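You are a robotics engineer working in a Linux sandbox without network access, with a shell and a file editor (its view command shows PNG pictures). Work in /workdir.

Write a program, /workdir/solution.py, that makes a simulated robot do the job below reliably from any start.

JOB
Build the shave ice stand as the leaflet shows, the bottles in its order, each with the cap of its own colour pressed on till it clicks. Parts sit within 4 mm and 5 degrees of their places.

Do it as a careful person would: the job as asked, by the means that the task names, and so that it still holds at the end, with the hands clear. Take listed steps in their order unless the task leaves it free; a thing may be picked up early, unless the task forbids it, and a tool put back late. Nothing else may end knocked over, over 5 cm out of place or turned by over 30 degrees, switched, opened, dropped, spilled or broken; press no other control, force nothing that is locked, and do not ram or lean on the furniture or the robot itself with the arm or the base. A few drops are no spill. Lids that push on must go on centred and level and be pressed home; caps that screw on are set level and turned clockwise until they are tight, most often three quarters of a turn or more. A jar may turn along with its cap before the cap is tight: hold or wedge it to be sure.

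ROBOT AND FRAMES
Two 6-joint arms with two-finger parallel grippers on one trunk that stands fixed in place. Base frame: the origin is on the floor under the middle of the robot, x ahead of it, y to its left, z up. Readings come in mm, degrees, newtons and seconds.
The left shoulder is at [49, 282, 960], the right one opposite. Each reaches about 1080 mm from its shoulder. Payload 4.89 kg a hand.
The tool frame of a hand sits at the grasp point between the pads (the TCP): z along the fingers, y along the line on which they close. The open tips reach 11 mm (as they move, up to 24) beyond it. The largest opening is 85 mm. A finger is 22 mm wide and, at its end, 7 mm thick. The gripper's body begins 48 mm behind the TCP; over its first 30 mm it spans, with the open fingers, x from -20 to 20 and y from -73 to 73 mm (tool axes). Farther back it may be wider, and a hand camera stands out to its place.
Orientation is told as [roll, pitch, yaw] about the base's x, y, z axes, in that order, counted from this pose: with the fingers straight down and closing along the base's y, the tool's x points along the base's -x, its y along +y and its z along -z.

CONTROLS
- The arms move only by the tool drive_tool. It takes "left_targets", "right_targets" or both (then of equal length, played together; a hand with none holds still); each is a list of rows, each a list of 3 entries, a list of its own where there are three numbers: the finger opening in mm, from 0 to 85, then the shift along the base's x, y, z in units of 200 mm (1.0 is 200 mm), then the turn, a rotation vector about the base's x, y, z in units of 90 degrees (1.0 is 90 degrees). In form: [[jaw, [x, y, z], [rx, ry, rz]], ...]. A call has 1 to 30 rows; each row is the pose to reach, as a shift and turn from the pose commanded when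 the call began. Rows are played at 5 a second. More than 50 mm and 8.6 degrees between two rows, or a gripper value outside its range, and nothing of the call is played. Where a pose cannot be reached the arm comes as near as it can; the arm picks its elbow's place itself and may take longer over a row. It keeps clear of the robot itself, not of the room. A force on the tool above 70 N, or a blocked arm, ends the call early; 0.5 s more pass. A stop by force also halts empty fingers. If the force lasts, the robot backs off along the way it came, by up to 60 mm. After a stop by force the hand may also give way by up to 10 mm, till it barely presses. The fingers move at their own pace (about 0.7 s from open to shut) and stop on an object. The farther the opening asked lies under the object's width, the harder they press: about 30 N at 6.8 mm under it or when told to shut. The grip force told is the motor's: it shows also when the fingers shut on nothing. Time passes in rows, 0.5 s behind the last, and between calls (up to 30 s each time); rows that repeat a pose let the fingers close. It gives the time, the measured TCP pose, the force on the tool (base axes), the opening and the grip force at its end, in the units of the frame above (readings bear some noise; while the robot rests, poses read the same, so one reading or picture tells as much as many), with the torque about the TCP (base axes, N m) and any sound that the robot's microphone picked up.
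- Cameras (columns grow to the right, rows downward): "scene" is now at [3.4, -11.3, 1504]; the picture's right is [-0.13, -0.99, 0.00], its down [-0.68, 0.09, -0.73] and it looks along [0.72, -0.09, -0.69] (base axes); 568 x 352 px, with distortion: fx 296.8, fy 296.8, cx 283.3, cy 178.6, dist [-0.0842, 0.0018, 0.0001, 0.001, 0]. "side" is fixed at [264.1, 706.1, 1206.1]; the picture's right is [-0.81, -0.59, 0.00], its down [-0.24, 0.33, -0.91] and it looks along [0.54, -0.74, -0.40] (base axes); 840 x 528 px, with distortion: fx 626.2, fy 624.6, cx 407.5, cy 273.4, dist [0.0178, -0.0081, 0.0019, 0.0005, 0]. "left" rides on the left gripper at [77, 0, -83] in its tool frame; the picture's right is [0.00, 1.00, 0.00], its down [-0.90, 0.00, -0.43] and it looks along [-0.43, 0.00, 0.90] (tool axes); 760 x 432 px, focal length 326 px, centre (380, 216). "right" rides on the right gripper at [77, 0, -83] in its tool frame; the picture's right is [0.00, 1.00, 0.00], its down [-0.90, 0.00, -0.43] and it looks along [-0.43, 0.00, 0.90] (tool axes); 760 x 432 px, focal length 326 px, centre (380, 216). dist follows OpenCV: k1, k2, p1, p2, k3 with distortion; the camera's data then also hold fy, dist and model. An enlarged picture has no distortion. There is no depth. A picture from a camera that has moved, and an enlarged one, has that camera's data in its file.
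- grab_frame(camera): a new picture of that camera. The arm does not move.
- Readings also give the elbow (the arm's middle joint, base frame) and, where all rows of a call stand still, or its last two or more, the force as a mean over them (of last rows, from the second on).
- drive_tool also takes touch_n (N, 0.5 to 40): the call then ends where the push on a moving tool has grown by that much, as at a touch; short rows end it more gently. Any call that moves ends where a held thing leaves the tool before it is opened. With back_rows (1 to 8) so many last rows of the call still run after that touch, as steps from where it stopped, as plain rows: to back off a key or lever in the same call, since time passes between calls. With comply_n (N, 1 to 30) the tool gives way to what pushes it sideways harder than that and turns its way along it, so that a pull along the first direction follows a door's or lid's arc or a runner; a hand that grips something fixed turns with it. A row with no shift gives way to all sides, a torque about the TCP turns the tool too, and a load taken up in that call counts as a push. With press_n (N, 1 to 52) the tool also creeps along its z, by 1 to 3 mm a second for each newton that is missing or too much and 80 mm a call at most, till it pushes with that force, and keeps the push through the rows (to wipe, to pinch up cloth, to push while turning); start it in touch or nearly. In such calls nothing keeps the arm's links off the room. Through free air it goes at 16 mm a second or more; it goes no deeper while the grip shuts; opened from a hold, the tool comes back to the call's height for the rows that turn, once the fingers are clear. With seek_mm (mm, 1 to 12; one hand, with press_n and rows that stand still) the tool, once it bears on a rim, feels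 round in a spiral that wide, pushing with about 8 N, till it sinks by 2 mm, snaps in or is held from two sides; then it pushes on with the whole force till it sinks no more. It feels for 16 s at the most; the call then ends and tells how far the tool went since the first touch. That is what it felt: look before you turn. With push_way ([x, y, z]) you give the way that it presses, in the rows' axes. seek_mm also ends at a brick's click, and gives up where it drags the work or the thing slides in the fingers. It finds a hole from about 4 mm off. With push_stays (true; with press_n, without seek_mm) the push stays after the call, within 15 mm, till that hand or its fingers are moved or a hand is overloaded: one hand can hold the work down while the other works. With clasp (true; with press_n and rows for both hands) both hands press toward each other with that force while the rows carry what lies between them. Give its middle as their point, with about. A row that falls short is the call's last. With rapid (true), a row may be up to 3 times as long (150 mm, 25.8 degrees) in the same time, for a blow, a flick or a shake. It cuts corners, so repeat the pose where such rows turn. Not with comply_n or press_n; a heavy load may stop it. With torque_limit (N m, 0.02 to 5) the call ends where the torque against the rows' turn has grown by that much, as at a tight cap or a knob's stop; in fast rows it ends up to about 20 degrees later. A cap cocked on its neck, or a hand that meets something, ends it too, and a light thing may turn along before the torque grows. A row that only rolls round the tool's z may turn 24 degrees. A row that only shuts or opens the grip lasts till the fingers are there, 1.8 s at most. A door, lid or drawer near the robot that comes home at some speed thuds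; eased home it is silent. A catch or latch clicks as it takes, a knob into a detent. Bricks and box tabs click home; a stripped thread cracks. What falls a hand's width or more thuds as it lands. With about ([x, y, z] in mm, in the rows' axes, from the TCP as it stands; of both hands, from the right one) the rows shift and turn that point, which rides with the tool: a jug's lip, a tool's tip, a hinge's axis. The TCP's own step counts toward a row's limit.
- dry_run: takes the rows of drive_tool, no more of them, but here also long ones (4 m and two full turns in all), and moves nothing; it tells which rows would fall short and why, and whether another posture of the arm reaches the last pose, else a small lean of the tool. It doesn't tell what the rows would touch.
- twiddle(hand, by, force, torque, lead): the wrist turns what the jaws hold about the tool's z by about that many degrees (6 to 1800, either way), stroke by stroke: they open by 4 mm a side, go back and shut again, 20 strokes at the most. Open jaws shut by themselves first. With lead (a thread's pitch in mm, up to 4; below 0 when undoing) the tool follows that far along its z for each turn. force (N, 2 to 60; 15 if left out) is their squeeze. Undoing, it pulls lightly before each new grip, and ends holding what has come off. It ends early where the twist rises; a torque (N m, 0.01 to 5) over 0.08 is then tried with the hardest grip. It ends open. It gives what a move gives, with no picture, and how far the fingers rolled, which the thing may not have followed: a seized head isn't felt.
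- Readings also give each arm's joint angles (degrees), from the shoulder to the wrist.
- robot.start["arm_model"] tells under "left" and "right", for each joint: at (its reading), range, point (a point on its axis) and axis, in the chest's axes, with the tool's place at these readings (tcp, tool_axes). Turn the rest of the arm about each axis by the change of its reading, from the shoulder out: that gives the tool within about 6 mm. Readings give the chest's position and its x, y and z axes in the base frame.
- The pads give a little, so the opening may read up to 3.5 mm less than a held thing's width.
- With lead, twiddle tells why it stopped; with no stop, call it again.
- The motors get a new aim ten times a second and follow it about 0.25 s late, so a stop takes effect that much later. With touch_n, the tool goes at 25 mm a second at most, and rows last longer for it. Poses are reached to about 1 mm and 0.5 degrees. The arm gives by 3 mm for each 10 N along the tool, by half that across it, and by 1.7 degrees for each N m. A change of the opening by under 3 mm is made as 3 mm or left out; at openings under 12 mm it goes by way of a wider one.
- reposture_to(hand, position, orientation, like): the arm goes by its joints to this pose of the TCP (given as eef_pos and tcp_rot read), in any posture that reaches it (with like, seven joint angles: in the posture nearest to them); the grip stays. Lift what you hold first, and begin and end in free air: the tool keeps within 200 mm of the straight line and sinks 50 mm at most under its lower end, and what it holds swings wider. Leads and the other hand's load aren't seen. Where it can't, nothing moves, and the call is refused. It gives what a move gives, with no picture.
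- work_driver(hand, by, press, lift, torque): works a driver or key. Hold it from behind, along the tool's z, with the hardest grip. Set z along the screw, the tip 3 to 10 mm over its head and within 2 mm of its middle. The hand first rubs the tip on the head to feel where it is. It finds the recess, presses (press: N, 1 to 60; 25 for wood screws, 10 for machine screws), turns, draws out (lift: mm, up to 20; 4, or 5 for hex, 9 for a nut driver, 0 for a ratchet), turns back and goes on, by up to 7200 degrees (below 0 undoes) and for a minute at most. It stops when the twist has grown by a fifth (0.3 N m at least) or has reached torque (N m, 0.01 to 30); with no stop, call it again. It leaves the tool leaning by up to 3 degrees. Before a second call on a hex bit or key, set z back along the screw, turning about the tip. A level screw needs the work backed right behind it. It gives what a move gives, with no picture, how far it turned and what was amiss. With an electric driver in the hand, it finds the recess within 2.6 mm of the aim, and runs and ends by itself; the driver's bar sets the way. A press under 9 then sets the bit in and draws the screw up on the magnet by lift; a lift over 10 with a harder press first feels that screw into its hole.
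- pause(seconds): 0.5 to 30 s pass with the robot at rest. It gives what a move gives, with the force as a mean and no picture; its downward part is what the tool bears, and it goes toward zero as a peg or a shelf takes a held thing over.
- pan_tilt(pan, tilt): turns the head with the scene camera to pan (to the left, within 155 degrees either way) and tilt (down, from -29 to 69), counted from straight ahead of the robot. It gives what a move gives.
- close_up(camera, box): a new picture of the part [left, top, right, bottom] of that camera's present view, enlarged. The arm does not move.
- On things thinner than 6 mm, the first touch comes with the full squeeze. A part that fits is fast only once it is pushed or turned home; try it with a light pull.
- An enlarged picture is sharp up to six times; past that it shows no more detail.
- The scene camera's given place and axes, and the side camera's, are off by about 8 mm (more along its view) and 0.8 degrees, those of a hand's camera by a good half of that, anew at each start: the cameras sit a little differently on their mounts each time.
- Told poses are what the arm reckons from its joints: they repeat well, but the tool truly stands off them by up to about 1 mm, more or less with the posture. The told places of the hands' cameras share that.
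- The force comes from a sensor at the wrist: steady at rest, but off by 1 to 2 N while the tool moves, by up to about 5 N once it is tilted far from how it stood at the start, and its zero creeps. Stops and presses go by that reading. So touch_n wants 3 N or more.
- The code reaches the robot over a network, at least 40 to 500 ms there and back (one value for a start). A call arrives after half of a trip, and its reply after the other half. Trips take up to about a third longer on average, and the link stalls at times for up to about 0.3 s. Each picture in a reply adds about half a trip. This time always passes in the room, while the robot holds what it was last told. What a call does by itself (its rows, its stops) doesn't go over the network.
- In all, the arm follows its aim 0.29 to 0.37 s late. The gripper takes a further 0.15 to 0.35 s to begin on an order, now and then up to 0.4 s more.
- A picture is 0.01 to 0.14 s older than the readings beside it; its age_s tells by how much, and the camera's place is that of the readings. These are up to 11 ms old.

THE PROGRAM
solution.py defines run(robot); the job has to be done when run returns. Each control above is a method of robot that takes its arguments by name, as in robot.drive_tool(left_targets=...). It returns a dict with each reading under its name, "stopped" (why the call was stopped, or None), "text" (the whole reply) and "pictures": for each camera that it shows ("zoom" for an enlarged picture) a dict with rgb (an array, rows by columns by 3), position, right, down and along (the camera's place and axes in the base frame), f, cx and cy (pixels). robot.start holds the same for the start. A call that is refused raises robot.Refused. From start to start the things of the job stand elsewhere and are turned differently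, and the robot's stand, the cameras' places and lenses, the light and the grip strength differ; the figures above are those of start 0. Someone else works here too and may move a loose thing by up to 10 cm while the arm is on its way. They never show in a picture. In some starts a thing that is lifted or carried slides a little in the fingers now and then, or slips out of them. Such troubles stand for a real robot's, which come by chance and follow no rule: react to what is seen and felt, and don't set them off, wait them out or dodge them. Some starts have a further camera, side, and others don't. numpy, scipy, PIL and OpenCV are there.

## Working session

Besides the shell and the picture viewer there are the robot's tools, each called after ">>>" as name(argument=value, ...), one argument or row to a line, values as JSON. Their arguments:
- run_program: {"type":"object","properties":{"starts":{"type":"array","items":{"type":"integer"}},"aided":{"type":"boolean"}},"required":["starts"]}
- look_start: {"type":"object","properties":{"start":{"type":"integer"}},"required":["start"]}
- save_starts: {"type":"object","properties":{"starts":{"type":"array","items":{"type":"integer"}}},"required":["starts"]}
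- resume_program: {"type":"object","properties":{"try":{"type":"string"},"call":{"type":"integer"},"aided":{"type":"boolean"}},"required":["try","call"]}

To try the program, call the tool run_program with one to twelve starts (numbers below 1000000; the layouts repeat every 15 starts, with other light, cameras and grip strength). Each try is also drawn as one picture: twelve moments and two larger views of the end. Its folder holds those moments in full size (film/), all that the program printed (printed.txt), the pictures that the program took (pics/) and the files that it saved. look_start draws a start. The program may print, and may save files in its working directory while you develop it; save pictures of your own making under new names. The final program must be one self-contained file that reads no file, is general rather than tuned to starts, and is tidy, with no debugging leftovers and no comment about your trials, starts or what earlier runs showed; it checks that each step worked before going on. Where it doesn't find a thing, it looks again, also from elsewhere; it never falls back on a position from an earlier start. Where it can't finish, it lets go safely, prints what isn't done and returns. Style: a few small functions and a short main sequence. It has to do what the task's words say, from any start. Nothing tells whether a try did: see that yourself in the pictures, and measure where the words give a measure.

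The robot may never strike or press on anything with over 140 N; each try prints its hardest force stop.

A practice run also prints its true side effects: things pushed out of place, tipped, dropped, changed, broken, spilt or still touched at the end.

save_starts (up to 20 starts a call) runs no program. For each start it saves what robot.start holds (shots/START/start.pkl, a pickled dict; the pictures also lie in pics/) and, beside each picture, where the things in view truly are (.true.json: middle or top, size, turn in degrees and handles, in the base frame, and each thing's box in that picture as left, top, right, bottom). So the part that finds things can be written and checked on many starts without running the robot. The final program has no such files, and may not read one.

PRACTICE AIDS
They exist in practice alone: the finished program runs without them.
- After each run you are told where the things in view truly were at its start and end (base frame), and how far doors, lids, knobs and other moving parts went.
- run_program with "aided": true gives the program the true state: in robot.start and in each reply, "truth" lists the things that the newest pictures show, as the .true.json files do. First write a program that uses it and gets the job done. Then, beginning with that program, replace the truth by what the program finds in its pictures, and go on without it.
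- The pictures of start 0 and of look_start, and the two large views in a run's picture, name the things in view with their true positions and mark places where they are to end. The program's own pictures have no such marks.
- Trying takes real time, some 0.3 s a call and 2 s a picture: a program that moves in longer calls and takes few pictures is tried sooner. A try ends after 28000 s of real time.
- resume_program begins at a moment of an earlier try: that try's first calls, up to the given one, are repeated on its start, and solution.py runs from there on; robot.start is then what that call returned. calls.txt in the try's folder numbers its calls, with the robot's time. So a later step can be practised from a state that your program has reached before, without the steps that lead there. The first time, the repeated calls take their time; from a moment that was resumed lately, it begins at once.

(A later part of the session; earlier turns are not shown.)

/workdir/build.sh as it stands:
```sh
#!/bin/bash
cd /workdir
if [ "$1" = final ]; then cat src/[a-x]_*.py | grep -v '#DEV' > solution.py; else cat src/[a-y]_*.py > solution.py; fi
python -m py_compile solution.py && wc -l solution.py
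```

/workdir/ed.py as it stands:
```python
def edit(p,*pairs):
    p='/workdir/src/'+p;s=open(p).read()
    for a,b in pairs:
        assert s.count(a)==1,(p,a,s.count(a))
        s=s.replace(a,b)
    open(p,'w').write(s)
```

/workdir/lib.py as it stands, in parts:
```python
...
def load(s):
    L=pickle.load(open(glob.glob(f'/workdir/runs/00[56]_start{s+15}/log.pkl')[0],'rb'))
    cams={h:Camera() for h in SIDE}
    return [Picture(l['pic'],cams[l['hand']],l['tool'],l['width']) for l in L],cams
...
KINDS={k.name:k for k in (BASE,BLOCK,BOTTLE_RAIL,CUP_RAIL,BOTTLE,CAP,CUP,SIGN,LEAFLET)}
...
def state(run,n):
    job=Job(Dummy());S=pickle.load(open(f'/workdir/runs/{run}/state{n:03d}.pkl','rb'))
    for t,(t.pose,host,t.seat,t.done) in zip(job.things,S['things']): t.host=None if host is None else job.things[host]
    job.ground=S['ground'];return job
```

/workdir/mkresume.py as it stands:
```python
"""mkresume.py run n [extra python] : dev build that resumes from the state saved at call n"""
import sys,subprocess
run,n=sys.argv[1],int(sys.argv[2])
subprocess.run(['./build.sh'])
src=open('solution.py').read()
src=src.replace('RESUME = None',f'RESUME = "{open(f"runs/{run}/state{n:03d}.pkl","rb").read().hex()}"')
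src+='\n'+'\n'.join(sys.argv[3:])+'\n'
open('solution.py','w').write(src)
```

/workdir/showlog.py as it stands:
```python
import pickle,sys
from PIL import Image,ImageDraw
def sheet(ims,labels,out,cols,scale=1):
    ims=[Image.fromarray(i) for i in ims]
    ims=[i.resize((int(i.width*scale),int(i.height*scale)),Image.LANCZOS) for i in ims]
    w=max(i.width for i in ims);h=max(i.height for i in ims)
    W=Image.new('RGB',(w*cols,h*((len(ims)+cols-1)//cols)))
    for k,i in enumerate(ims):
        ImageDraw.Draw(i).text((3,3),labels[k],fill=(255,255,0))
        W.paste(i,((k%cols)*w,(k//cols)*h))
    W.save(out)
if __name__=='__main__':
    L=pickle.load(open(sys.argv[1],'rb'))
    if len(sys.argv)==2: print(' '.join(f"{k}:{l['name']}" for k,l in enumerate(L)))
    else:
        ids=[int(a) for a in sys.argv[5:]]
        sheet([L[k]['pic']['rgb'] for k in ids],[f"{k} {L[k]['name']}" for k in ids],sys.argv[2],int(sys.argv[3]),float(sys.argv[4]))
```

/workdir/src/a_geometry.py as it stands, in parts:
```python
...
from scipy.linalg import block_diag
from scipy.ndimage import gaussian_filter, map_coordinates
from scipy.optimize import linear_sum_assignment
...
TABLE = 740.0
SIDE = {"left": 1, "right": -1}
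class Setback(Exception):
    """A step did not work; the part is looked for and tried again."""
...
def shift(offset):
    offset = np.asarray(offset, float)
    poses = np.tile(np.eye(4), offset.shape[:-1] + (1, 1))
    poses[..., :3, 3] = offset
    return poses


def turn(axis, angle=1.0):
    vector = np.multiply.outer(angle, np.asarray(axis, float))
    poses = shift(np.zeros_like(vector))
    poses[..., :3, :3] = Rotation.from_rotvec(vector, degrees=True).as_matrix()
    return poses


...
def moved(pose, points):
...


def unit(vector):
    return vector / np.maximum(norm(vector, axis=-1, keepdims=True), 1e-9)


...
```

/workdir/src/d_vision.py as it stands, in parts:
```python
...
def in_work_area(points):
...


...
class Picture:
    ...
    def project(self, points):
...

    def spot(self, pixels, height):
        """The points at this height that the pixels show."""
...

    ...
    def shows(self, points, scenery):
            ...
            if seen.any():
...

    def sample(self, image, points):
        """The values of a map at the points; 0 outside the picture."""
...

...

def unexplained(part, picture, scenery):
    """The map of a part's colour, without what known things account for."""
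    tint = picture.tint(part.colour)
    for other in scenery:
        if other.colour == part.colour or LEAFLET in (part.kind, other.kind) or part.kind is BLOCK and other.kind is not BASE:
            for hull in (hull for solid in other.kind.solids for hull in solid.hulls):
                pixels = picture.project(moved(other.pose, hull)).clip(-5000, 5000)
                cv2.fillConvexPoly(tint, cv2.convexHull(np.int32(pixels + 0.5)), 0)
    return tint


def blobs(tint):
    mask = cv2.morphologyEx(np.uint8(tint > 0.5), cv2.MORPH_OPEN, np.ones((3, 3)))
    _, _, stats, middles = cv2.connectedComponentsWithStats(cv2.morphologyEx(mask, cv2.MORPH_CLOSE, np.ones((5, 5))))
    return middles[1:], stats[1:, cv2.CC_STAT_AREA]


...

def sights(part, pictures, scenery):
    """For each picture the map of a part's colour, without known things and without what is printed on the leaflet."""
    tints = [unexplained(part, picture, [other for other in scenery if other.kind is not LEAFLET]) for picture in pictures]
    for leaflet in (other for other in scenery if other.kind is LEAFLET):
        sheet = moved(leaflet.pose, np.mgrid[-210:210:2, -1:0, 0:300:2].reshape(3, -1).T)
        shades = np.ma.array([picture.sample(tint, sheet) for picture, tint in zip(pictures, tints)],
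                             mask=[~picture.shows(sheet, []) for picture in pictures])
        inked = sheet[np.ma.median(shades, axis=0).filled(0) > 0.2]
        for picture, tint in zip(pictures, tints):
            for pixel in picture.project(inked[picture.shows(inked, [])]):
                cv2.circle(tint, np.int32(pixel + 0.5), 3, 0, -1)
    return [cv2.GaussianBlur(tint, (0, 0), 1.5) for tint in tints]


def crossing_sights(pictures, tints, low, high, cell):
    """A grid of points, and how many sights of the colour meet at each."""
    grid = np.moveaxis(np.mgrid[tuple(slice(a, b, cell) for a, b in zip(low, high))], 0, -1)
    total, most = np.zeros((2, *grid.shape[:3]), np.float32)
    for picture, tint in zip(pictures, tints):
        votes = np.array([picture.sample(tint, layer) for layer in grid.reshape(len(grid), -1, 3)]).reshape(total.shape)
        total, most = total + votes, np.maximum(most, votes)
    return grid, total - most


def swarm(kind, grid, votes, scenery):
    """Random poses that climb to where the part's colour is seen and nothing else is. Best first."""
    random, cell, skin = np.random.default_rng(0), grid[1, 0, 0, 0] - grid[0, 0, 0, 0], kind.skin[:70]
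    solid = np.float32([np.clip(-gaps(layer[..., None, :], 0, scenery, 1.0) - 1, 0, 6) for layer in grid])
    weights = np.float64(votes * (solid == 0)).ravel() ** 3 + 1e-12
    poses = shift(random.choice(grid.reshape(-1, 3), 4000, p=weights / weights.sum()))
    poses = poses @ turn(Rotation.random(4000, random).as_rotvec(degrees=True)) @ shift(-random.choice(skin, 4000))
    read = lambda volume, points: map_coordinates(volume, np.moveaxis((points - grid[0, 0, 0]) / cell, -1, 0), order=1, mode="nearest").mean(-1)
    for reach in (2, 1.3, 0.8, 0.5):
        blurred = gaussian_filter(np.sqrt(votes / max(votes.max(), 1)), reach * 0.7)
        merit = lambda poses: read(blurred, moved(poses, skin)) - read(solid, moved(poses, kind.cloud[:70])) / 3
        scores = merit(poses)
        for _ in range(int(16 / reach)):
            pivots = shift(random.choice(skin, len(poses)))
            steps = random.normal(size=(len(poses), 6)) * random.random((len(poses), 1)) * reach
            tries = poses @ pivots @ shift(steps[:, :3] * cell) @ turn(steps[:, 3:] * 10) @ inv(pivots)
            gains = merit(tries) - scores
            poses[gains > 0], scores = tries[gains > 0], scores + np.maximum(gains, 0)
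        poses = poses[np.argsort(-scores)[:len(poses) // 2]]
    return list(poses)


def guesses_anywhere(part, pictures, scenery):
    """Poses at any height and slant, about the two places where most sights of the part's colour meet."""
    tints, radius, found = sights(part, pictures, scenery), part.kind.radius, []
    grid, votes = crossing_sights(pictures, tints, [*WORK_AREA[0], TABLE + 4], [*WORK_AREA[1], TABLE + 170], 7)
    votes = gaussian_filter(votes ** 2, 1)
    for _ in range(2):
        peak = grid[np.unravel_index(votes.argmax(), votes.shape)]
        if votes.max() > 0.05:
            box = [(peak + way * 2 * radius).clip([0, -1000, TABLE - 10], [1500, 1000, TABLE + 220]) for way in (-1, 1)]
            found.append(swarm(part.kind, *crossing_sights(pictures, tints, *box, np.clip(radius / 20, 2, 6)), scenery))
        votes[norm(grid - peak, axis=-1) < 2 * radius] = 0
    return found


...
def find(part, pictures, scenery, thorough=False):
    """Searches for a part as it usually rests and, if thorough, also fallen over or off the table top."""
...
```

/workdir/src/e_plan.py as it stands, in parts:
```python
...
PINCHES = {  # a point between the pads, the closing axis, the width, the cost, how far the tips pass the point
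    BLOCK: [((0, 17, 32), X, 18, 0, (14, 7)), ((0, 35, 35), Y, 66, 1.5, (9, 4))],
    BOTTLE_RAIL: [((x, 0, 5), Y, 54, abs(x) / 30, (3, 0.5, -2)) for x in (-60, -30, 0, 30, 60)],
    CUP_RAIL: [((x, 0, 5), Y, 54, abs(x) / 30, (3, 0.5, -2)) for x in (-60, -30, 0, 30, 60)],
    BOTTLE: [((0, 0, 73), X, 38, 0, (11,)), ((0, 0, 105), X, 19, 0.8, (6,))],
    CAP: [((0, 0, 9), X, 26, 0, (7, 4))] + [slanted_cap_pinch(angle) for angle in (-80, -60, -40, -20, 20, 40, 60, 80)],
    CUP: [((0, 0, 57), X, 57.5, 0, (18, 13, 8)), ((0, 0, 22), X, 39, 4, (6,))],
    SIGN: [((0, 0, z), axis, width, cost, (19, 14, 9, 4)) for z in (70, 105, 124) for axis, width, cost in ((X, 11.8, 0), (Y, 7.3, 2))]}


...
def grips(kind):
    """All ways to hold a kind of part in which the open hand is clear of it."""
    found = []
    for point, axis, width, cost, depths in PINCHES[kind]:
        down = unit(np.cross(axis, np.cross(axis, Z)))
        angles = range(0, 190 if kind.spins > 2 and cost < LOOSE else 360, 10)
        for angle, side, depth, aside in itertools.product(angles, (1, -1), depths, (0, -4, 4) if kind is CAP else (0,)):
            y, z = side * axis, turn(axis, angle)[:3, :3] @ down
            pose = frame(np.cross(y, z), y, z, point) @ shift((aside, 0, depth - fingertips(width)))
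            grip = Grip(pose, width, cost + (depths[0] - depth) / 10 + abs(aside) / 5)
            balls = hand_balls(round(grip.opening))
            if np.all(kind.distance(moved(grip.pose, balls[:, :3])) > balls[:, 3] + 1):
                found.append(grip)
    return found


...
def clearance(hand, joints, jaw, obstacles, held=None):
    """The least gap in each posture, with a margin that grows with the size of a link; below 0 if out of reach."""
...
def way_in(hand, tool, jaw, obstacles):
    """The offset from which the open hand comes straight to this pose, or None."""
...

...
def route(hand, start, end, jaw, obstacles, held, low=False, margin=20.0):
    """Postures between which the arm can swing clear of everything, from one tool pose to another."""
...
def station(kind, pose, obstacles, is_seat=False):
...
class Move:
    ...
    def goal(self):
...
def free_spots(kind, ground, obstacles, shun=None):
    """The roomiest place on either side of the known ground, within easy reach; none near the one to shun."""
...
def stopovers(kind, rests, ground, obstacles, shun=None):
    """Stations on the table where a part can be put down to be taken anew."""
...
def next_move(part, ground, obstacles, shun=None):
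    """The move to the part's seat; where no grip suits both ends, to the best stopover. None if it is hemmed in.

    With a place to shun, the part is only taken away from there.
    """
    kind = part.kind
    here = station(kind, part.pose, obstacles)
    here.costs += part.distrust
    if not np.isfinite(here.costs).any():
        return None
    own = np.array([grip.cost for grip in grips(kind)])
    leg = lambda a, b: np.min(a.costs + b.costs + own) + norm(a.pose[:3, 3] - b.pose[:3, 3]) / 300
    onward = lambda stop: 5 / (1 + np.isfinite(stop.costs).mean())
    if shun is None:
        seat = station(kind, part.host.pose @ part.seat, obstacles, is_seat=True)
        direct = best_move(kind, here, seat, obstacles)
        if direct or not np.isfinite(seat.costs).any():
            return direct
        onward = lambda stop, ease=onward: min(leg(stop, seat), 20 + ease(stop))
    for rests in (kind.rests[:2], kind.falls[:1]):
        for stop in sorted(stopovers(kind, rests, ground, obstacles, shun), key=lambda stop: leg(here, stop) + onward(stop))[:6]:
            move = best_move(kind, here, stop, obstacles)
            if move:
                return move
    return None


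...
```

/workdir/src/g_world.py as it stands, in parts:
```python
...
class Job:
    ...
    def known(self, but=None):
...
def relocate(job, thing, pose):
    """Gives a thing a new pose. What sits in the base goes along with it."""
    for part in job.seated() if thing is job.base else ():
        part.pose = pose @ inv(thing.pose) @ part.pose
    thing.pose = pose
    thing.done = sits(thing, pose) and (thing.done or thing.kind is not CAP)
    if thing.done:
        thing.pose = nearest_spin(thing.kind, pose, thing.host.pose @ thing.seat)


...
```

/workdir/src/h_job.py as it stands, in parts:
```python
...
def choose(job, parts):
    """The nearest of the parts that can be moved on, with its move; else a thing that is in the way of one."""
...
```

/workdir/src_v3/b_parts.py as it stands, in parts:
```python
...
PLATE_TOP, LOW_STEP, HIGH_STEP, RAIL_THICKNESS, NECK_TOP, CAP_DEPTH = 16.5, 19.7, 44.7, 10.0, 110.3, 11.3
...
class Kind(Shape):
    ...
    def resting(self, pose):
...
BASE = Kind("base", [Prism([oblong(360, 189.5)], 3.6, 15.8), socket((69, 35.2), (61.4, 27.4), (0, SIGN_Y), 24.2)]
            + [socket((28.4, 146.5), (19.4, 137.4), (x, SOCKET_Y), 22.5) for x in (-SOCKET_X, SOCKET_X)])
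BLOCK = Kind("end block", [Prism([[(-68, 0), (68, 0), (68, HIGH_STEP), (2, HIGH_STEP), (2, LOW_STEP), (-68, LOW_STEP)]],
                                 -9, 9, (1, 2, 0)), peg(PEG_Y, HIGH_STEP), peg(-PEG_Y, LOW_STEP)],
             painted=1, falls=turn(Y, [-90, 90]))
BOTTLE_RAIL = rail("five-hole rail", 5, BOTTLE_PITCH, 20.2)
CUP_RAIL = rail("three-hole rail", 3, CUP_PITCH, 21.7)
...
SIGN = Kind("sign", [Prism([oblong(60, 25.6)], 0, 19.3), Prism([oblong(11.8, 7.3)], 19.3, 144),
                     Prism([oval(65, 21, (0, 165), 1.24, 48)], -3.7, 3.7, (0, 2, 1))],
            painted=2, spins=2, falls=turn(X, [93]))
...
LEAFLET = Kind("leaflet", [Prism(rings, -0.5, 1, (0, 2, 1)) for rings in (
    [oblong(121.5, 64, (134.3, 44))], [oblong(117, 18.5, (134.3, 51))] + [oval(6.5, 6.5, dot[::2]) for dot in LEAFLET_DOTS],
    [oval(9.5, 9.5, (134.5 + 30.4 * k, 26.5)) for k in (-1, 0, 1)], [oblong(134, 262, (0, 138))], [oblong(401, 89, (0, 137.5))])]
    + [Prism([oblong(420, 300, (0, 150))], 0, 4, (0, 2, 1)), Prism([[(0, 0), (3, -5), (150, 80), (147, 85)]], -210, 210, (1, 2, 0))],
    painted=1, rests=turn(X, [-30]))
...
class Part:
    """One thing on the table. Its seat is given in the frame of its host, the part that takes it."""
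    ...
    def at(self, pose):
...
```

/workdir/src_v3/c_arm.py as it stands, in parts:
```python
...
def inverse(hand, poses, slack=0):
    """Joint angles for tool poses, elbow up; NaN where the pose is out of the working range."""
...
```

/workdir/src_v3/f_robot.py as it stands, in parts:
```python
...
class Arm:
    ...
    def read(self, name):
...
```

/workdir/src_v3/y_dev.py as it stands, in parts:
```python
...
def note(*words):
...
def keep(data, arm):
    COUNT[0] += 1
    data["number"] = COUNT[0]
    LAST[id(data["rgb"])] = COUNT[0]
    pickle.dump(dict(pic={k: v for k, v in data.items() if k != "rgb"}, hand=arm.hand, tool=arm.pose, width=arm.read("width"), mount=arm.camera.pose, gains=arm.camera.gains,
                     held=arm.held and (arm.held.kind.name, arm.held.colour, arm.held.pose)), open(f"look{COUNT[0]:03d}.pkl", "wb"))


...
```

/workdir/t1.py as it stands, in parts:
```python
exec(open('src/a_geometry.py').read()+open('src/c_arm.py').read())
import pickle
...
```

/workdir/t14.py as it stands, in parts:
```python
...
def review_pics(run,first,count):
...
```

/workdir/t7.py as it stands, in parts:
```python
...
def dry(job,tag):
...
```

```bash
cd /workdir && python - <<'E'
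from ed import edit
s=open('src/d_vision.py').read()
a=s.index('def unexplained');b=s.index('def blobs')
s=s[:a]+'''def uncovered(picture, things):
    """1 for the pixels that none of the things can cover, else 0."""
    mask = np.ones(picture.size[::-1], np.float32)
    for thing in things:
        for hull in (hull for solid in thing.kind.solids for hull in solid.hulls):
            pixels = picture.project(moved(thing.pose, hull)).clip(-5000, 5000)
            cv2.fillConvexPoly(mask, cv2.convexHull(np.int32(pixels + 0.5)), 0)
    return mask


def unexplained(part, picture, scenery):
    """The map of a part's colour, without what known things account for."""
    confusing = [other for other in scenery
                 if other.colour == part.colour or LEAFLET in (part.kind, other.kind) or part.kind is BLOCK and other.kind is not BASE]
    return picture.tint(part.colour) * uncovered(picture, confusing)


'''+s[b:]
a=s.index('def sights');b=s.index('def crossing_sights')
s=s[:a]+'''def sights(part, pictures, scenery):
    """For each picture a map: above 0 where the part's colour shows, below 0 where the part plainly is not."""
    leaflets, others = ([other for other in scenery if (other.kind is LEAFLET) == choice] for choice in (True, False))
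    tints = [unexplained(part, picture, others) for picture in pictures]
    inked = [printed_points(leaflet, pictures, tints) for leaflet in leaflets]
    maps = []
    for picture, tint in zip(pictures, tints):
        bare = uncovered(picture, [picture.fingers] + [other for other in others if other.kind is not BASE])
        bare *= 1 - cv2.dilate(tint, np.ones((7, 7)))
        spots = picture.spot(np.indices(picture.size).reshape(2, -1).T, TABLE)
        tint *= np.maximum(in_work_area(spots).reshape(picture.size).T, 1 - uncovered(picture, leaflets))
        for pixel in (pixel for points in inked for pixel in picture.project(points[picture.shows(points, [])])):
            cv2.circle(tint, np.int32(pixel + 0.5), 3, 0, -1)
        maps.append(cv2.GaussianBlur(tint - 0.4 * bare, (0, 0), 1.2))
    return maps


'''+s[b:]
s=s.replace('''def sights(part''','''def printed_points(leaflet, pictures, tints):
    """The points of the leaflet at which most pictures show a colour."""
    sheet = moved(leaflet.pose, np.mgrid[-210:210:2, -1:0, 0:300:2].reshape(3, -1).T)
    shades = np.ma.array([picture.sample(tint, sheet) for picture, tint in zip(pictures, tints)],
                         mask=[~picture.shows(sheet, []) for picture in pictures])
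    return sheet[np.ma.median(shades, axis=0).filled(0) > 0.2]


def sights(part''').replace("return grid, total - most","return grid, np.maximum(total - most, 0)")
open('src/d_vision.py','w').write(s)
E
export OMP_NUM_THREADS=1 OPENBLAS_NUM_THREADS=1; python t14.py 012_start45 339 10 sign brown > v/o2 2>&1; cp v/a.png v/b.png; python t14.py 011_start48 366 10 sign brown > v/o1 2>&1 ; cat v/o1 v/o2
```

```text
guess time 3.7737669944763184
[(array([888.,  58., 824.]), array([-0.7,  0.4,  0.6])), (array([886., -32., 830.]), array([-0.2, -0.9,  0.3])), (array([883., -30., 837.]), array([-0.3, -0.9,  0.4]))]
0.0 False 7.769145488739014
[(array([884., 570., 793.]), array([1. , 0. , 0.3])), (array([805., 581., 835.]), array([-0.1, -0. ,  1. ])), (array([729., 567., 767.]), array([-1. , -0.2,  0.1]))]
0.18 (array([890., 545., 799.]), array([ 0.95, -0.04,  0.29])) 3.6971423625946045
guess time 3.799729585647583
[(array([ 929., -269.,  775.]), array([0.4, 0.9, 0.1])), (array([ 930., -272.,  777.]), array([0.4, 0.9, 0.1])), (array([ 931., -272.,  777.]), array([0.5, 0.9, 0.1]))]
0.82 (array([ 928., -273.,  778.]), array([0.43, 0.9 , 0.1 ])) 3.5737197399139404
[(array([859., -29., 853.]), array([-0.1, -0.8,  0.6])), (array([859., -29., 853.]), array([-0.1, -0.8,  0.6])), (array([859., -33., 852.]), array([-0.1, -0.8,  0.5]))]
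0.0 False 8.286110639572144
```

```bash
cd /workdir && cat > t15.py <<'E'
from t14 import *
run,first,count=sys.argv[1],int(sys.argv[2]),int(sys.argv[3]);pics,parts=review_pics(run,first,count)
part=Part(KINDS[sys.argv[4]],sys.argv[5])
if len(sys.argv)>6: parts=[p for p in parts if not(p.kind is part.kind and p.colour==part.colour)]
M=sights(part,pics,parts)
ims=[np.uint8(np.clip(p.rgb*(0.9+m.clip(-1,0)[...,None])+m.clip(0,1)[...,None]*[0,255,255],0,255)) for p,m in zip(pics,M)]
sheet(ims[1:],[str(p) for p in range(1,len(ims))],'v/a.png',3,.66)
E
export OMP_NUM_THREADS=1 OPENBLAS_NUM_THREADS=1; python t15.py 011_start48 366 10 sign brown
```

```text
(no output)
```

View /workdir/v/a.png

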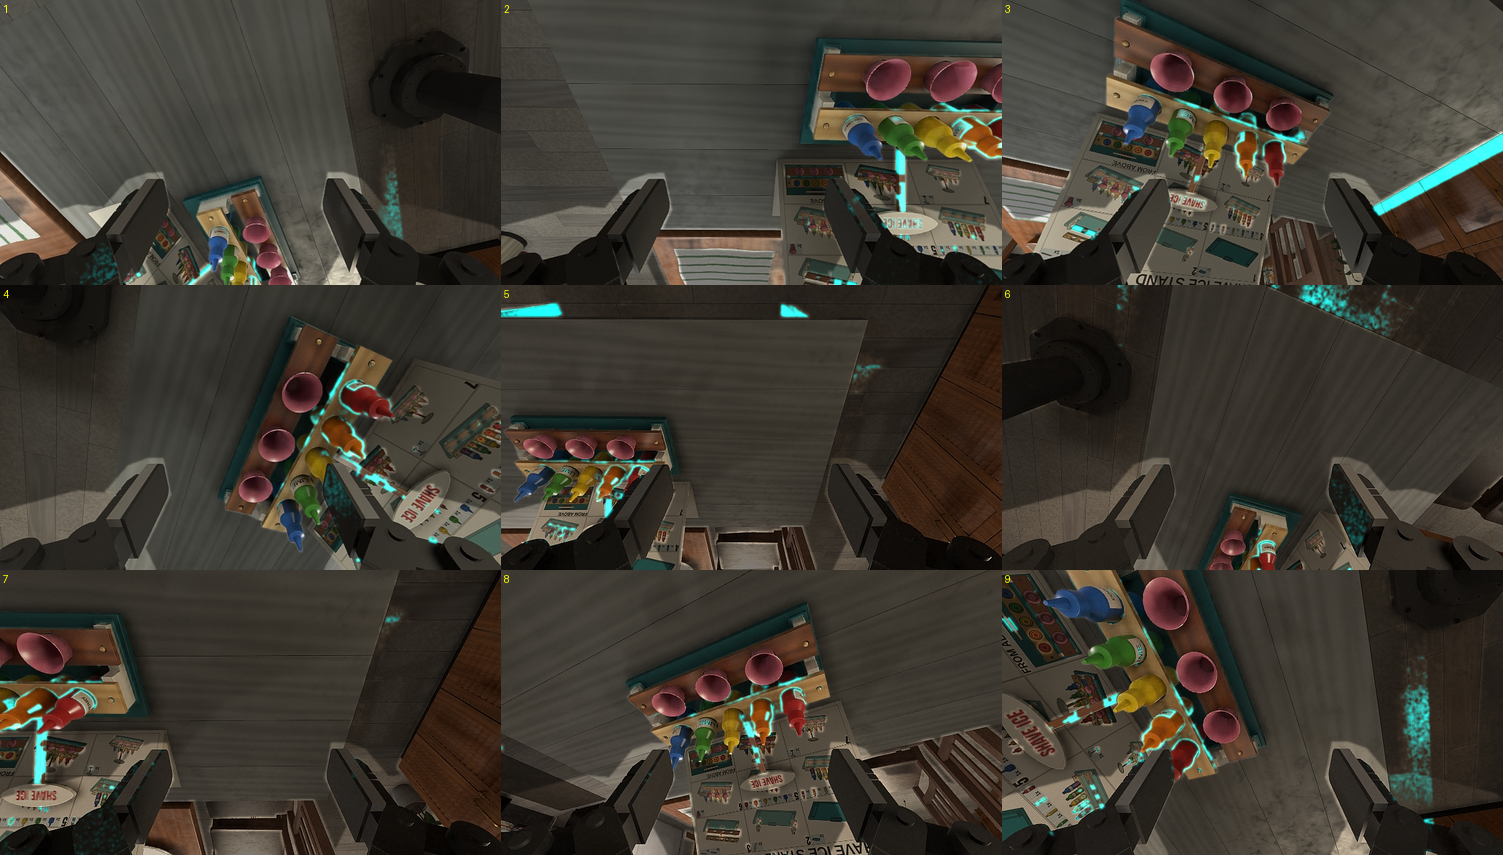

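```bash
cd /workdir && python - <<'E'
from ed import edit
edit('d_vision.py',('''    confusing = [other for other in scenery
                 if other.colour == part.colour or LEAFLET in (part.kind, other.kind) or part.kind is BLOCK and other.kind is not BASE]
''','''    dull = part.colour in ("white", "brown")
    confusing = [other for other in scenery
                 if other.colour == part.colour or LEAFLET in (part.kind, other.kind) or dull and other.kind is not BASE]
'''),("    return mask\n","    return cv2.erode(mask, np.ones((3, 3)))\n"))
E
export OMP_NUM_THREADS=1 OPENBLAS_NUM_THREADS=1; python t14.py 012_start45 339 10 sign brown > v/o2 2>&1; cp v/a.png v/b.png; python t14.py 011_start48 366 10 sign brown > v/o1 2>&1 ; cat v/o1 v/o2
```

```text
guess time 3.913701295852661
[(array([1049.,   27.,  838.]), array([0.2, 0.9, 0.3])), (array([1030.,   25.,  853.]), array([-0. ,  0.9,  0.5])), (array([1050.,   29.,  837.]), array([0.2, 0.9, 0.2]))]
0.4 (array([1068.,  -55.,  830.]), array([ 0.96, -0.12,  0.26])) 7.796463251113892
[(array([884., 570., 793.]), array([1. , 0. , 0.3])), (array([805., 581., 835.]), array([-0.1, -0. ,  1. ])), (array([729., 567., 767.]), array([-1. , -0.2,  0.1]))]
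0.18 (array([890., 545., 799.]), array([ 0.95, -0.04,  0.29])) 3.3465347290039062
guess time 3.891432523727417
[(array([ 930., -271.,  779.]), array([0.4, 0.9, 0.2])), (array([ 928., -270.,  777.]), array([0.4, 0.9, 0.2])), (array([ 928., -270.,  779.]), array([0.4, 0.9, 0.2]))]
0.82 (array([ 928., -273.,  778.]), array([0.43, 0.9 , 0.1 ])) 3.5036470890045166
[(array([1166.,  602.,  755.]), array([0., 1., 0.])), (array([1169.,  601.,  762.]), array([0. , 1. , 0.1])), (array([1152.,  603.,  757.]), array([0., 1., 0.]))]
0.15 (array([1175.,  515.,  833.]), array([-0.  , -0.01,  1.  ])) 3.2136309146881104
```

```bash
cd /workdir && python - <<'E'
from ed import edit
edit('d_vision.py',("return grid, np.maximum(total - most, 0)","return grid, total - most"),
("np.float64(votes * (solid == 0))","np.float64(votes.clip(0) * (solid == 0))"),
("        blurred = gaussian_filter(np.sqrt(votes / max(votes.max(), 1)), reach * 0.7)\n",
 "        blurred = gaussian_filter(maximum_filter(votes.clip(-1, 1.5), 3 if reach > 1 else 1), reach * 0.5)\n"),
("gaussian_filter(votes ** 2, 1)","gaussian_filter(votes.clip(0) ** 2, 1)"))
edit('a_geometry.py',("map_coordinates","map_coordinates, maximum_filter"))
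E
export OMP_NUM_THREADS=1 OPENBLAS_NUM_THREADS=1; python t14.py 012_start45 339 10 sign brown > v/o2 2>&1; cp v/a.png v/b.png; python t14.py 011_start48 366 10 sign brown > v/o1 2>&1 ; cat v/o1 v/o2
```

```text
guess time 3.3477261066436768
[(array([1027.,  -52.,  811.]), array([ 0.8, -0. ,  0.5])), (array([1031.,  -52.,  815.]), array([0.9, 0. , 0.5])), (array([1038.,  -50.,  821.]), array([0.8, 0. , 0.6]))]
0.87 (array([1036.,  -52.,  821.]), array([ 0.82, -0.02,  0.58])) 2.7459378242492676
[(array([783., 662., 868.]), array([-0.1, -0.7,  0.7])), (array([879., 720., 874.]), array([0.8, 0. , 0.6])), (array([854., 611., 953.]), array([-0.3, -0.8,  0.5]))]
0.24 (array([863., 696., 879.]), array([-0.36,  0.73, -0.58])) 1.7315070629119873
guess time 3.732579469680786
[(array([ 931., -271.,  777.]), array([0.4, 0.9, 0.1])), (array([ 931., -270.,  775.]), array([0.4, 0.9, 0.2])), (array([ 929., -271.,  778.]), array([0.5, 0.9, 0.1]))]
0.82 (array([ 928., -273.,  778.]), array([0.43, 0.9 , 0.1 ])) 3.262493848800659
[(array([1174.,  615.,  841.]), array([-0.9, -0.3,  0.3])), (array([1180.,  558.,  904.]), array([ 0.4, -0.7,  0.6])), (array([1118.,  677.,  823.]), array([-0.9,  0.4, -0.3]))]
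0.35 (array([1271.,  607.,  842.]), array([ 0.77, -0.52,  0.36])) 0.8490591049194336
```

```bash
cd /workdir && cat > t16.py <<'E'
from t14 import *
from t7 import dry
run,first,st=sys.argv[1],int(sys.argv[2]),int(sys.argv[3]);pics,parts=review_pics(run,first,10)
job=state(run,st);job.sign.pose=None
t=time.time();sure,pose=find(job.sign,pics,job.known(),True);print(sure,time.time()-t);job.sign.pose=pose
here=station(SIGN,pose,job.known(job.sign));print(np.isfinite(here.costs).sum(1))
dry(job,run)
E
export OMP_NUM_THREADS=1 OPENBLAS_NUM_THREADS=1; ls runs/012_start45/state* runs/011_start48/state[34]* | tr '\n' ' '; python t16.py 012_start45 339 336 > v/o2 2>&1 & python t16.py 011_start48 366 363 > v/o1 2>&1 ; wait; cat v/o1 v/o2
```

```text
runs/011_start48/state301.pkl runs/011_start48/state308.pkl runs/011_start48/state322.pkl runs/011_start48/state335.pkl runs/011_start48/state348.pkl runs/011_start48/state363.pkl runs/011_start48/state413.pkl runs/011_start48/state463.pkl runs/012_start45/state270.pkl runs/012_start45/state278.pkl runs/012_start45/state301.pkl runs/012_start45/state315.pkl runs/012_start45/state328.pkl runs/012_start45/state336.pkl runs/012_start45/state386.pkl runs/012_start45/state400.pkl runs/012_start45/state450.pkl runs/012_start45/state500.pkl 0.8215877955291525 13.196228742599487
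[0 0]
011_start48 0 1 STUCK [('brown sign', array([1036.,  -52.]))]
0.7771892897611188 14.403658866882324
[ 0 20]
012_start45 13 2 cup R58:50>50|STUCK [('brown sign', array([ 928., -273.]))]
```

```bash
cd /workdir && cat > t17.py <<'E'
from t14 import *
run,first,st=sys.argv[1],int(sys.argv[2]),int(sys.argv[3]);pics,parts=review_pics(run,first,10)
job=state(run,st);job.sign.pose=None
sure,pose=find(job.sign,pics,job.known(),True);job.sign.pose=pose;print(pose)
pickle.dump(pose,open('v/sign45.pkl','wb'))
obs=job.known(job.sign);here=station(SIGN,pose,obs);G=grips(SIGN)
seat=station(SIGN,job.sign.host.pose@job.sign.seat,obs,True)
for h,g in zip(*np.nonzero(np.isfinite(here.costs))):
    T=here.tools[h,g];hand=list(SIDE)[h];gr=G[g]
    w=way_in(hand,T,gr.opening,obs+[job.sign])
    print(hand,gr.width,gr.pose[:3,3].round(),gr.pose[:3,2].round(1),'world z',T[:3,2].round(1),'cost',here.costs[h,g].round(1),seat.costs[h,g].round(1),w is not None,
      clearance(hand,inverse(hand,shift(np.outer([0,10,25,45,70],Z))@T),gr.width,obs,Part(SIGN,pose=inv(gr.pose))).round(1))
E
export OMP_NUM_THREADS=1 OPENBLAS_NUM_THREADS=1; python t17.py 012_start45 339 336
```

```text
[[  -0.73    0.53    0.43  887.24]
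 [   0.29   -0.34    0.9  -356.55]
 [   0.62    0.78    0.1   768.63]
 [   0.      0.      0.      1.  ]]
right 11.8 [ 0. -8. 63.] [0.  0.8 0.6] world z [-0.1  0.8 -0.5] cost 3.5 inf False [-0.7  4.1 -0.3  8.5 21.4]
right 11.8 [  0. -12.  60.] [0.  0.8 0.6] world z [-0.1  0.8 -0.5] cost 3.2 inf False [-0.7  4.1  3.6 12.7 21.4]
right 11.8 [  0. -16.  57.] [0.  0.8 0.6] world z [-0.1  0.8 -0.5] cost 3.1 inf False [-0.7  4.1  7.5 12.7 21.4]
right 11.8 [ 0. -8. 63.] [0.  0.8 0.6] world z [-0.1  0.8 -0.5] cost 3.5 inf False [-0.7  4.1 -0.3  8.5 21.4]
right 11.8 [  0. -12.  60.] [0.  0.8 0.6] world z [-0.1  0.8 -0.5] cost 3.2 inf False [-0.7  4.1  3.6 12.7 21.4]
right 11.8 [  0. -16.  57.] [0.  0.8 0.6] world z [-0.1  0.8 -0.5] cost 3.1 inf False [-0.7  4.1  7.5 12.7 21.4]
right 11.8 [ 0. -7. 62.] [0.  0.6 0.8] world z [-0.   0.9 -0.4] cost 3.4 inf True [-0.7  4.1  1.3  7.5 20.9]
right 11.8 [  0. -10.  58.] [0.  0.6 0.8] world z [-0.   0.9 -0.4] cost 3.1 inf False [-0.7  4.1  5.  12.5 21.4]
right 11.8 [  0. -13.  54.] [0.  0.6 0.8] world z [-0.   0.9 -0.4] cost 3.0 inf True [-0.7  4.1  7.5 12.7 21.4]
right 11.8 [  0. -13.  54.] [0.  0.6 0.8] world z [-0.   0.9 -0.4] cost 3.4 inf True [-0.7  4.1  7.5 12.7 21.4]
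right 11.8 [ 0. 13. 54.] [ 0.  -0.6  0.8] world z [-0.   0.9 -0.4] cost 3.4 inf True [-0.7  4.1  5.5 13.  21.4]
right 11.8 [ 0.  7. 62.] [ 0.  -0.6  0.8] world z [-0.   0.9 -0.4] cost 3.4 inf True [-0.7  4.1  1.3  7.5 20.9]
right 11.8 [ 0. 10. 58.] [ 0.  -0.6  0.8] world z [-0.   0.9 -0.4] cost 3.1 inf False [-0.7  4.1  5.  12.5 21.4]
right 11.8 [ 0. 13. 54.] [ 0.  -0.6  0.8] world z [-0.   0.9 -0.4] cost 3.0 inf True [-0.7  4.1  5.5 13.  21.4]
right 11.8 [ 0.  8. 63.] [ 0.  -0.8  0.6] world z [-0.1  0.8 -0.5] cost 3.5 inf False [-0.7  4.1 -0.3  8.5 21.4]
right 11.8 [ 0. 12. 60.] [ 0.  -0.8  0.6] world z [-0.1  0.8 -0.5] cost 3.2 inf False [-0.7  4.1  3.6 13.  21.4]
right 11.8 [ 0. 16. 57.] [ 0.  -0.8  0.6] world z [-0.1  0.8 -0.5] cost 3.1 inf False [-0.7  4.1  5.5 13.  21.4]
right 11.8 [ 0.  8. 63.] [ 0.  -0.8  0.6] world z [-0.1  0.8 -0.5] cost 3.5 inf False [-0.7  4.1 -0.3  8.5 21.4]
right 11.8 [ 0. 12. 60.] [ 0.  -0.8  0.6] world z [-0.1  0.8 -0.5] cost 3.2 inf False [-0.7  4.1  3.6 13.  21.4]
right 11.8 [ 0. 16. 57.] [ 0.  -0.8  0.6] world z [-0.1  0.8 -0.5] cost 3.1 inf False [-0.7  4.1  5.5 13.  21.4]
```

```bash
cd /workdir && cat > t17.py <<'E'
from lib import *
job=state('012_start45',400);job.sign.pose=pose=pickle.load(open('v/sign45.pkl','rb'))
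obs=job.known(job.sign);here=station(SIGN,pose,obs);G=grips(SIGN);own=np.array([g.cost for g in G])
print(free_spots(SIGN,job.ground,obs))
S=list(stopovers(SIGN,SIGN.falls[:1],job.ground,obs))
L=np.array([np.min(here.costs+s.costs+own) for s in S]);print(L.round(1))
for k in np.argsort(L)[:3]:
    s=S[k];costs=here.costs+s.costs+own
    for h,g in np.transpose(np.unravel_index(np.argsort(costs,axis=None)[:12],costs.shape)):
        hand=list(SIDE)[h];gr=G[g];pick,place=here.tools[h,g],s.tools[h,g]
        if not np.isfinite(costs[h,g]):break
        ways=[way_in(hand,t,gr.opening,obs+[Part(SIGN,pose=at.pose)]) is not None for t,at in((pick,here),(place,s))]
        print(k,costs[h,g].round(1),ways,all(ways) and route(hand,shift(25*Z)@pick,shift(22*Z)@place,gr.width,obs,Part(SIGN,pose=inv(gr.pose))) is not None)
E
export OMP_NUM_THREADS=1 OPENBLAS_NUM_THREADS=1; python t17.py
```

```text
[array([ 725., -415.,  740.]), array([725., 215., 740.]), array([740., 305., 740.])]
[inf inf inf inf inf inf inf inf inf inf inf inf inf inf inf inf inf inf inf inf inf inf inf inf inf inf inf inf inf inf inf inf inf inf inf inf]
```

```bash
cd /workdir && python - <<'E'
from ed import edit
edit('e_plan.py',("    for rests in (kind.rests[:2], kind.falls[:1]):\n","    as_it_lies = shift(3 * Z) @ kind.resting(shift(-part.pose[:3, 3]) @ part.pose)\n    for rests in (kind.rests[:2], kind.falls[:1], [as_it_lies]):\n"),
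("BOTTLE: [((0, 0, 73), X, 38, 0, (11,)), ((0, 0, 105), X, 19, 0.8, (6,))],","BOTTLE: [((0, 0, 73), X, 38, 0, (11,)), ((0, 0, 105), X, 19, 0.8, (6,)), ((0, 0, 40), X, 38, 2, (11, 5))],"),
("CAP: [((0, 0, 9), X, 26, 0, (7, 4))] + [slanted","CAP: [((0, 0, 9), X, 26, 0, (7, 4))]\n    + [slanted"),
("for z in (70, 105, 124) for axis, width, cost in ((X, 11.8, 0), (Y, 7.3, 2))]}",
 "for z in (70, 105, 124) for axis, width, cost in ((X, 11.8, 0), (Y, 7.3, 2))]\n    + [((0, 0, 40), X, 11.8, 3, (9, 4)), ((0, 0, 10), X, 60, 4, (6, 1)), ((0, 0, 10), Y, 25.6, 4, (6, 1)), ((0, 0, 168), Y, 7.4, 5, (4,))]}"),
("BLOCK: [((0, 17, 32), X, 18, 0, (14, 7)), ((0, 35, 35), Y, 66, 1.5, (9, 4))],",
 "BLOCK: [((0, 17, 32), X, 18, 0, (14, 7)), ((0, 35, 35), Y, 66, 1.5, (9, 4)), ((0, 17, 22), Z, 44.7, 3, (6, 2))],"),
("        down = unit(np.cross(axis, np.cross(axis, Z)))\n","        down = unit(np.cross(axis, np.cross(axis, Z + X / 1000)))\n"))
edit('g_world.py',('''    thing.pose = pose
    thing.done =''','''    if thing.kind in (BOTTLE_RAIL, CUP_RAIL) and pose[2, 2] < 0:    # a rail has no wrong side
        pose = pose @ shift(Z * RAIL_THICKNESS) @ turn(X, 180)
    thing.pose = pose
    thing.done ='''))
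s=open('src/y_dev.py').read()
s=s.replace('''held=arm.held and''','''truth=arm.truth, held=arm.held and''')
s+='''

CHAOS = 0
DICE = np.random.default_rng()
Arm.truth = None
plain_play = Arm.play


def chaotic_play(self, poses, **options):
    if self.held and not options and len(poses) > 9 and DICE.random() < CHAOS:
        k = DICE.integers(2, len(poses) - 2)
        plain_play(self, poses[:k])
        note("CHAOS drop", self.held, (self.pose @ self.held.pose)[:3, 3].round())
        self.held, jaw, self.jaw = None, self.jaw, min(self.jaw + 20, 85)
        plain_play(self, poses[k:k + 2])
        raise Setback("chaos")
    return plain_play(self, poses, **options)


Arm.play = chaotic_play
'''
open('src/y_dev.py','w').write(s)
E
cat > t17.py <<'E'
from t7 import *
job=state('012_start45',400);job.sign.pose=pose=pickle.load(open('v/sign45.pkl','rb'))
p,m=choose(job,[job.sign]);print(m.goal.round(2),m.grip.width,m.grip.cost)
job.sign.pose=shift([*m.goal[:2,3],TABLE])@SIGN.falls[0];dry(job,'x')
print({k:len(grips(v)) for k,v in KINDS.items() if v in PINCHES})
E
export OMP_NUM_THREADS=1 OPENBLAS_NUM_THREADS=1; python t17.py & python t16.py 011_start48 366 363; wait
```

```text
0.8215877955291525 13.050838232040405
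[0 0]
011_start48 0 1 STUCK [('brown sign', array([1036.,  -52.]))]
[[  -0.49    0.29   -0.82  725.  ]
 [   0.61   -0.56   -0.56 -415.  ]
 [  -0.62   -0.78    0.1   771.63]
 [   0.      0.      0.      1.  ]] 11.8 0.5
x 3 2 sig R12:33>60c1.5~|sig R12:50>50
{'end block': 286, 'five-hole rail': 620, 'three-hole rail': 628, 'bottle': 126, 'cap': 5412, 'cup': 130, 'sign': 1094}
```

```bash
cd /workdir && python mkresume.py 011_start48 348
```

```text
1775 solution.py
```

>>> resume_program(
  try="011_start48",
  call=348,
)

```text
start 48: the program ran to its end; ended at 1052 s after 59 calls; force stops 0; side effects: none; picture: runs/013_start48/film.png
truly, at the start (base frame, mm): stand base middle [901.0, -50.0, 752.0], turned -91.0 degrees; five-hole rail middle [669.0, 150.0, 745.0], turned -94.0 degrees; three-hole rail middle [662.0, -225.0, 745.0], turned -88.0 degrees; surfboard sign middle [915.0, -324.0, 833.0], turned -95.0 degrees; stepped end block middle [802.0, -268.0, 769.0], turned -93.0 degrees; stepped end block middle [786.0, -363.0, 769.0], turned 82.0 degrees; cherry bottle middle [816.0, 317.0, 795.0], turned 177.0 degrees; mango bottle middle [1053.0, 290.0, 795.0], turned 53.0 degrees; lemon bottle middle [788.0, 245.0, 795.0], turned -179.0 degrees; lime bottle middle [855.0, 215.0, 795.0], turned -136.0 degrees; coconut bottle middle [949.0, 203.0, 795.0], turned -26.0 degrees; shave ice cup middle [747.0, -467.0, 770.0], turned 148.0 degrees; shave ice cup middle [941.0, -511.0, 770.0], turned -162.0 degrees; shave ice cup middle [1057.0, -403.0, 770.0], turned -163.0 degrees; nozzle cap middle [1107.0, 195.0, 750.0], turned -96.0 degrees; nozzle cap middle [960.0, 355.0, 750.0], turned -147.0 degrees
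truly, at the end (base frame, mm): stand base middle [901.0, -50.0, 752.0], turned -91.0 degrees; five-hole rail middle [924.0, -49.0, 807.0], turned -91.0 degrees; three-hole rail middle [850.0, -48.0, 782.0], turned -91.0 degrees; surfboard sign middle [1043.0, -52.0, 825.0], turned -91.0 degrees; stepped end block middle [890.0, 110.0, 786.0], turned -91.0 degrees; stepped end block middle [884.0, -209.0, 786.0], turned -91.0 degrees; cherry bottle middle [926.0, 63.0, 812.0], turned 172.0 degrees; mango bottle middle [924.0, 6.0, 812.0], turned 20.0 degrees; lemon bottle middle [924.0, -51.0, 812.0], turned 138.0 degrees; lime bottle middle [922.0, -108.0, 812.0], turned -133.0 degrees; coconut bottle middle [922.0, -164.0, 812.0], turned -45.0 degrees; shave ice cup middle [852.0, 41.0, 787.0], turned -175.0 degrees; shave ice cup middle [850.0, -48.0, 787.0], turned -127.0 degrees; shave ice cup middle [849.0, -138.0, 787.0], turned -167.0 degrees; nozzle cap middle [926.0, 63.0, 876.0], turned 139.0 degrees; nozzle cap middle [924.0, 6.0, 876.0], turned -176.0 degrees
brown sign: it slipped out of the fingers
Not done: brown sign
```

```bash
cd /workdir && ls runs | tail -1; head -40 runs/013_start48/notes.txt | cut -c1-170
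```

```text
013_start48
== brown sign right 11.8 0.5 seat 50.0 50.0
   349 t=896/952 r [ 834.1 -317.   931.6] F[-0.5  0.1  0.6] w23.6/24 g0   
confirm 0.74 [ 0.8  0.   0.   0.   0.  -0.3]
   pic 350
   351 t=901/958 r [ 907.8 -322.6  870.3] F[-1.   0.1  1.1] w23.6/24 g0 [6]  
   352 t=903/960 r [ 907.8 -322.7  870.3] F[-1.  -0.1  1. ] w12.0/4 g26   
   353 t=904/962 r [ 907.9 -323.5  898.8] F[0.  0.  0.5] w12.0/4 g26   
   354 t=910/969 r [968.  -49.8 952.6] F[ 0.1 -0.2  0.5] w12.0/4 g27   
in hand 0 0.92 [ 4.4 -0.5  0.9  0.3  1.4 -0.1]
   pic 355
   356 t=911/972 r [966.5 -50.7 920.7] F[-0.2 -0.2  1.5] w12.0/4 g27   
host 0.88 [-0.1 -0.1  0.   0.   0.  -0. ]
   pic 357
   358 t=913/974 r [967.8 -50.3 905.2] F[-0.5 -0.3  1.7] w2.1/4 g0  stopped in row 3 (right hand): the held thing left the tool 
!! it slipped out of the fingers
   359 t=914/975 r [967.9 -50.3 905.2] F[-0.3 -0.1  1.5] w23.9/24 g0   
   360 t=916/977 r [967.7 -50.2 975.2] F[ 0.4 -0.1  0.4] w23.9/24 g0   
   361 t=920/981 r [ 619.1 -330.1 1109.7] F[ 0.3  0.4 -0.5] w23.9/24 g0   
   362 t=922/982 r [ 619.2 -330.1 1109.7] F[ 0.4  0.3 -0.3] w84.7/85 g0   
   364 t=926/986 r [ 761.1 -420.2 1059.9] F[-0.4  0.5 -0.6] w84.7/85 g0   
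   366 t=929/990 r [ 839.3 -329.7 1040.9] F[ 0.  -0.2 -0.3] w84.7/85 g0   
   368 t=932/993 r [ 760.3  -59.6 1038.9] F[ 0.5 -0.2 -0.1] w84.7/85 g0   
   370 t=936/997 r [ 760.1   19.4 1020.5] F[ 0.2  0.5 -0.5] w84.7/85 g0   
   372 t=942/1002 r [ 400.3 -559.7 1099.9] F[ 0.   0.8 -0.2] w84.7/85 g0   
   373 t=945/1006 l [ 619.8  329.5 1110.3] F[ 0.2  0.4 -1.3] w37.6/38 g0   
   374 t=947/1007 l [ 619.7  329.7 1110.3] F[ 0.4  0.6 -1.1] w85.1/85 g0   
   376 t=951/1011 l [ 760.3  420.3 1059.9] F[-0.2  0.3 -0.3] w85.1/85 g0   
   378 t=954/1013 l [ 840.1  329.6 1039.3] F[ 0.1  0.3 -1.1] w85.1/85 g0   
   380 t=957/1016 l [ 760.    60.4 1040.4] F[ 0.8 -0.1 -2.3] w85.1/85 g0   
   382 t=962/1020 l [ 760.1  -20.2 1020.7] F[ 0.1  0.6 -1. ] w85.1/85 g0   
  check teal base 0.81 [ 0.1 -0.2  0. ] [ 0. -0. -0.] False
  check tan five-hole rail 0.94 [-0.2  0.4  0.2] [0. 0. 0.] True
  check brown three-hole rail 0.82 [0.1 0.1 0. ] [ 0.  -0.3  0.2] True
  check red bottle 0.68 [0.2 0.2 0.2] [ 0.  -0.2  0. ] True
  check orange bottle 0.83 [-0.3 -0.   1.8] [ 0.1  0.1 -0. ] True
  check yellow bottle 0.86 [-0.3  0.   1.8] [-0.1 -0.1  0. ] True
  check green bottle 0.61 [ 0.1 -0.2 -0.4] [-0.4 -1.6 -0. ] True
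  check blue bottle 0.69 [ 0.2 -0.4 -0.6] [-1. -1. -0.] True
  check pink cup 0.81 [-0.2  0.2  0.6] [0.2 0.6 0. ] True
  check pink cup 0.81 [-0.1  0.4  0.5] [1.3 0.3 0. ] True
```

```bash
cd /workdir && sed -n '356,361p' runs/013_start48/calls.txt; cat > solution.py <<'E'
from PIL import Image
def run(robot):
    ims=[robot.grab_frame(camera="right")["pictures"]["right"]["rgb"]]
    ims.append(robot.close_up(camera="scene",box=[234,110,364,200])["pictures"]["zoom"]["rgb"])
    robot.drive_tool(right_targets=[[4,[-0.0383*k,0,0.0321*k],[0,0,0]] for k in range(1,8)])
    ims.append(robot.grab_frame(camera="right")["pictures"]["right"]["rgb"])
    ims.append(robot.close_up(camera="scene",box=[234,110,364,200])["pictures"]["zoom"]["rgb"])
    W=Image.new("RGB",(1520,864))
    for k,i in enumerate(ims): W.paste(Image.fromarray(i).resize((760,432)),(k%2*760,k//2*432))
    W.save("sheet.png")
E
```

```text
356 911.4 s drive_tool
357 911.4 s grab_frame
358 913.1 s drive_tool
359 914.1 s drive_tool
360 916.2 s drive_tool
361 920.3 s drive_tool
```

>>> resume_program(
  try="013_start48",
  call=358,
)

```text
start 48: the program ran to its end; ended at 916 s after 5 calls; force stops 0; side effects: sv sign is still touched; picture: runs/014_start48/film.png
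truly, at the start (base frame, mm): stand base middle [901.0, -50.0, 752.0], turned -91.0 degrees; five-hole rail middle [669.0, 150.0, 745.0], turned -94.0 degrees; three-hole rail middle [662.0, -225.0, 745.0], turned -88.0 degrees; surfboard sign middle [915.0, -324.0, 833.0], turned -95.0 degrees; stepped end block middle [802.0, -268.0, 769.0], turned -93.0 degrees; stepped end block middle [786.0, -363.0, 769.0], turned 82.0 degrees; cherry bottle middle [816.0, 317.0, 795.0], turned 177.0 degrees; mango bottle middle [1053.0, 290.0, 795.0], turned 53.0 degrees; lemon bottle middle [788.0, 245.0, 795.0], turned -179.0 degrees; lime bottle middle [855.0, 215.0, 795.0], turned -136.0 degrees; coconut bottle middle [949.0, 203.0, 795.0], turned -26.0 degrees; shave ice cup middle [747.0, -467.0, 770.0], turned 148.0 degrees; shave ice cup middle [941.0, -511.0, 770.0], turned -162.0 degrees; shave ice cup middle [1057.0, -403.0, 770.0], turned -163.0 degrees; nozzle cap middle [1107.0, 195.0, 750.0], turned -96.0 degrees; nozzle cap middle [960.0, 355.0, 750.0], turned -147.0 degrees
truly, at the end (base frame, mm): stand base middle [901.0, -50.0, 752.0], turned -91.0 degrees; five-hole rail middle [907.0, -50.0, 832.0], turned -91.0 degrees; three-hole rail middle [843.0, -49.0, 789.0], turned -91.0 degrees; surfboard sign middle [931.0, -51.0, 915.0], turned -91.0 degrees; stepped end block middle [880.0, 110.0, 803.0], turned -91.0 degrees; stepped end block middle [875.0, -209.0, 803.0], turned -91.0 degrees; cherry bottle middle [913.0, 64.0, 815.0], turned 169.0 degrees; mango bottle middle [912.0, 6.0, 815.0], turned 20.0 degrees; lemon bottle middle [911.0, -50.0, 815.0], turned 137.0 degrees; lime bottle middle [910.0, -107.0, 815.0], turned -133.0 degrees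; coconut bottle middle [909.0, -165.0, 815.0], turned -46.0 degrees; shave ice cup middle [843.0, 42.0, 788.0], turned -172.0 degrees; shave ice cup middle [842.0, -48.0, 788.0], turned -130.0 degrees; shave ice cup middle [840.0, -139.0, 788.0], turned -167.0 degrees; nozzle cap middle [902.0, 63.0, 877.0], turned 136.0 degrees; nozzle cap middle [900.0, 6.0, 877.0], turned -176.0 degrees
```

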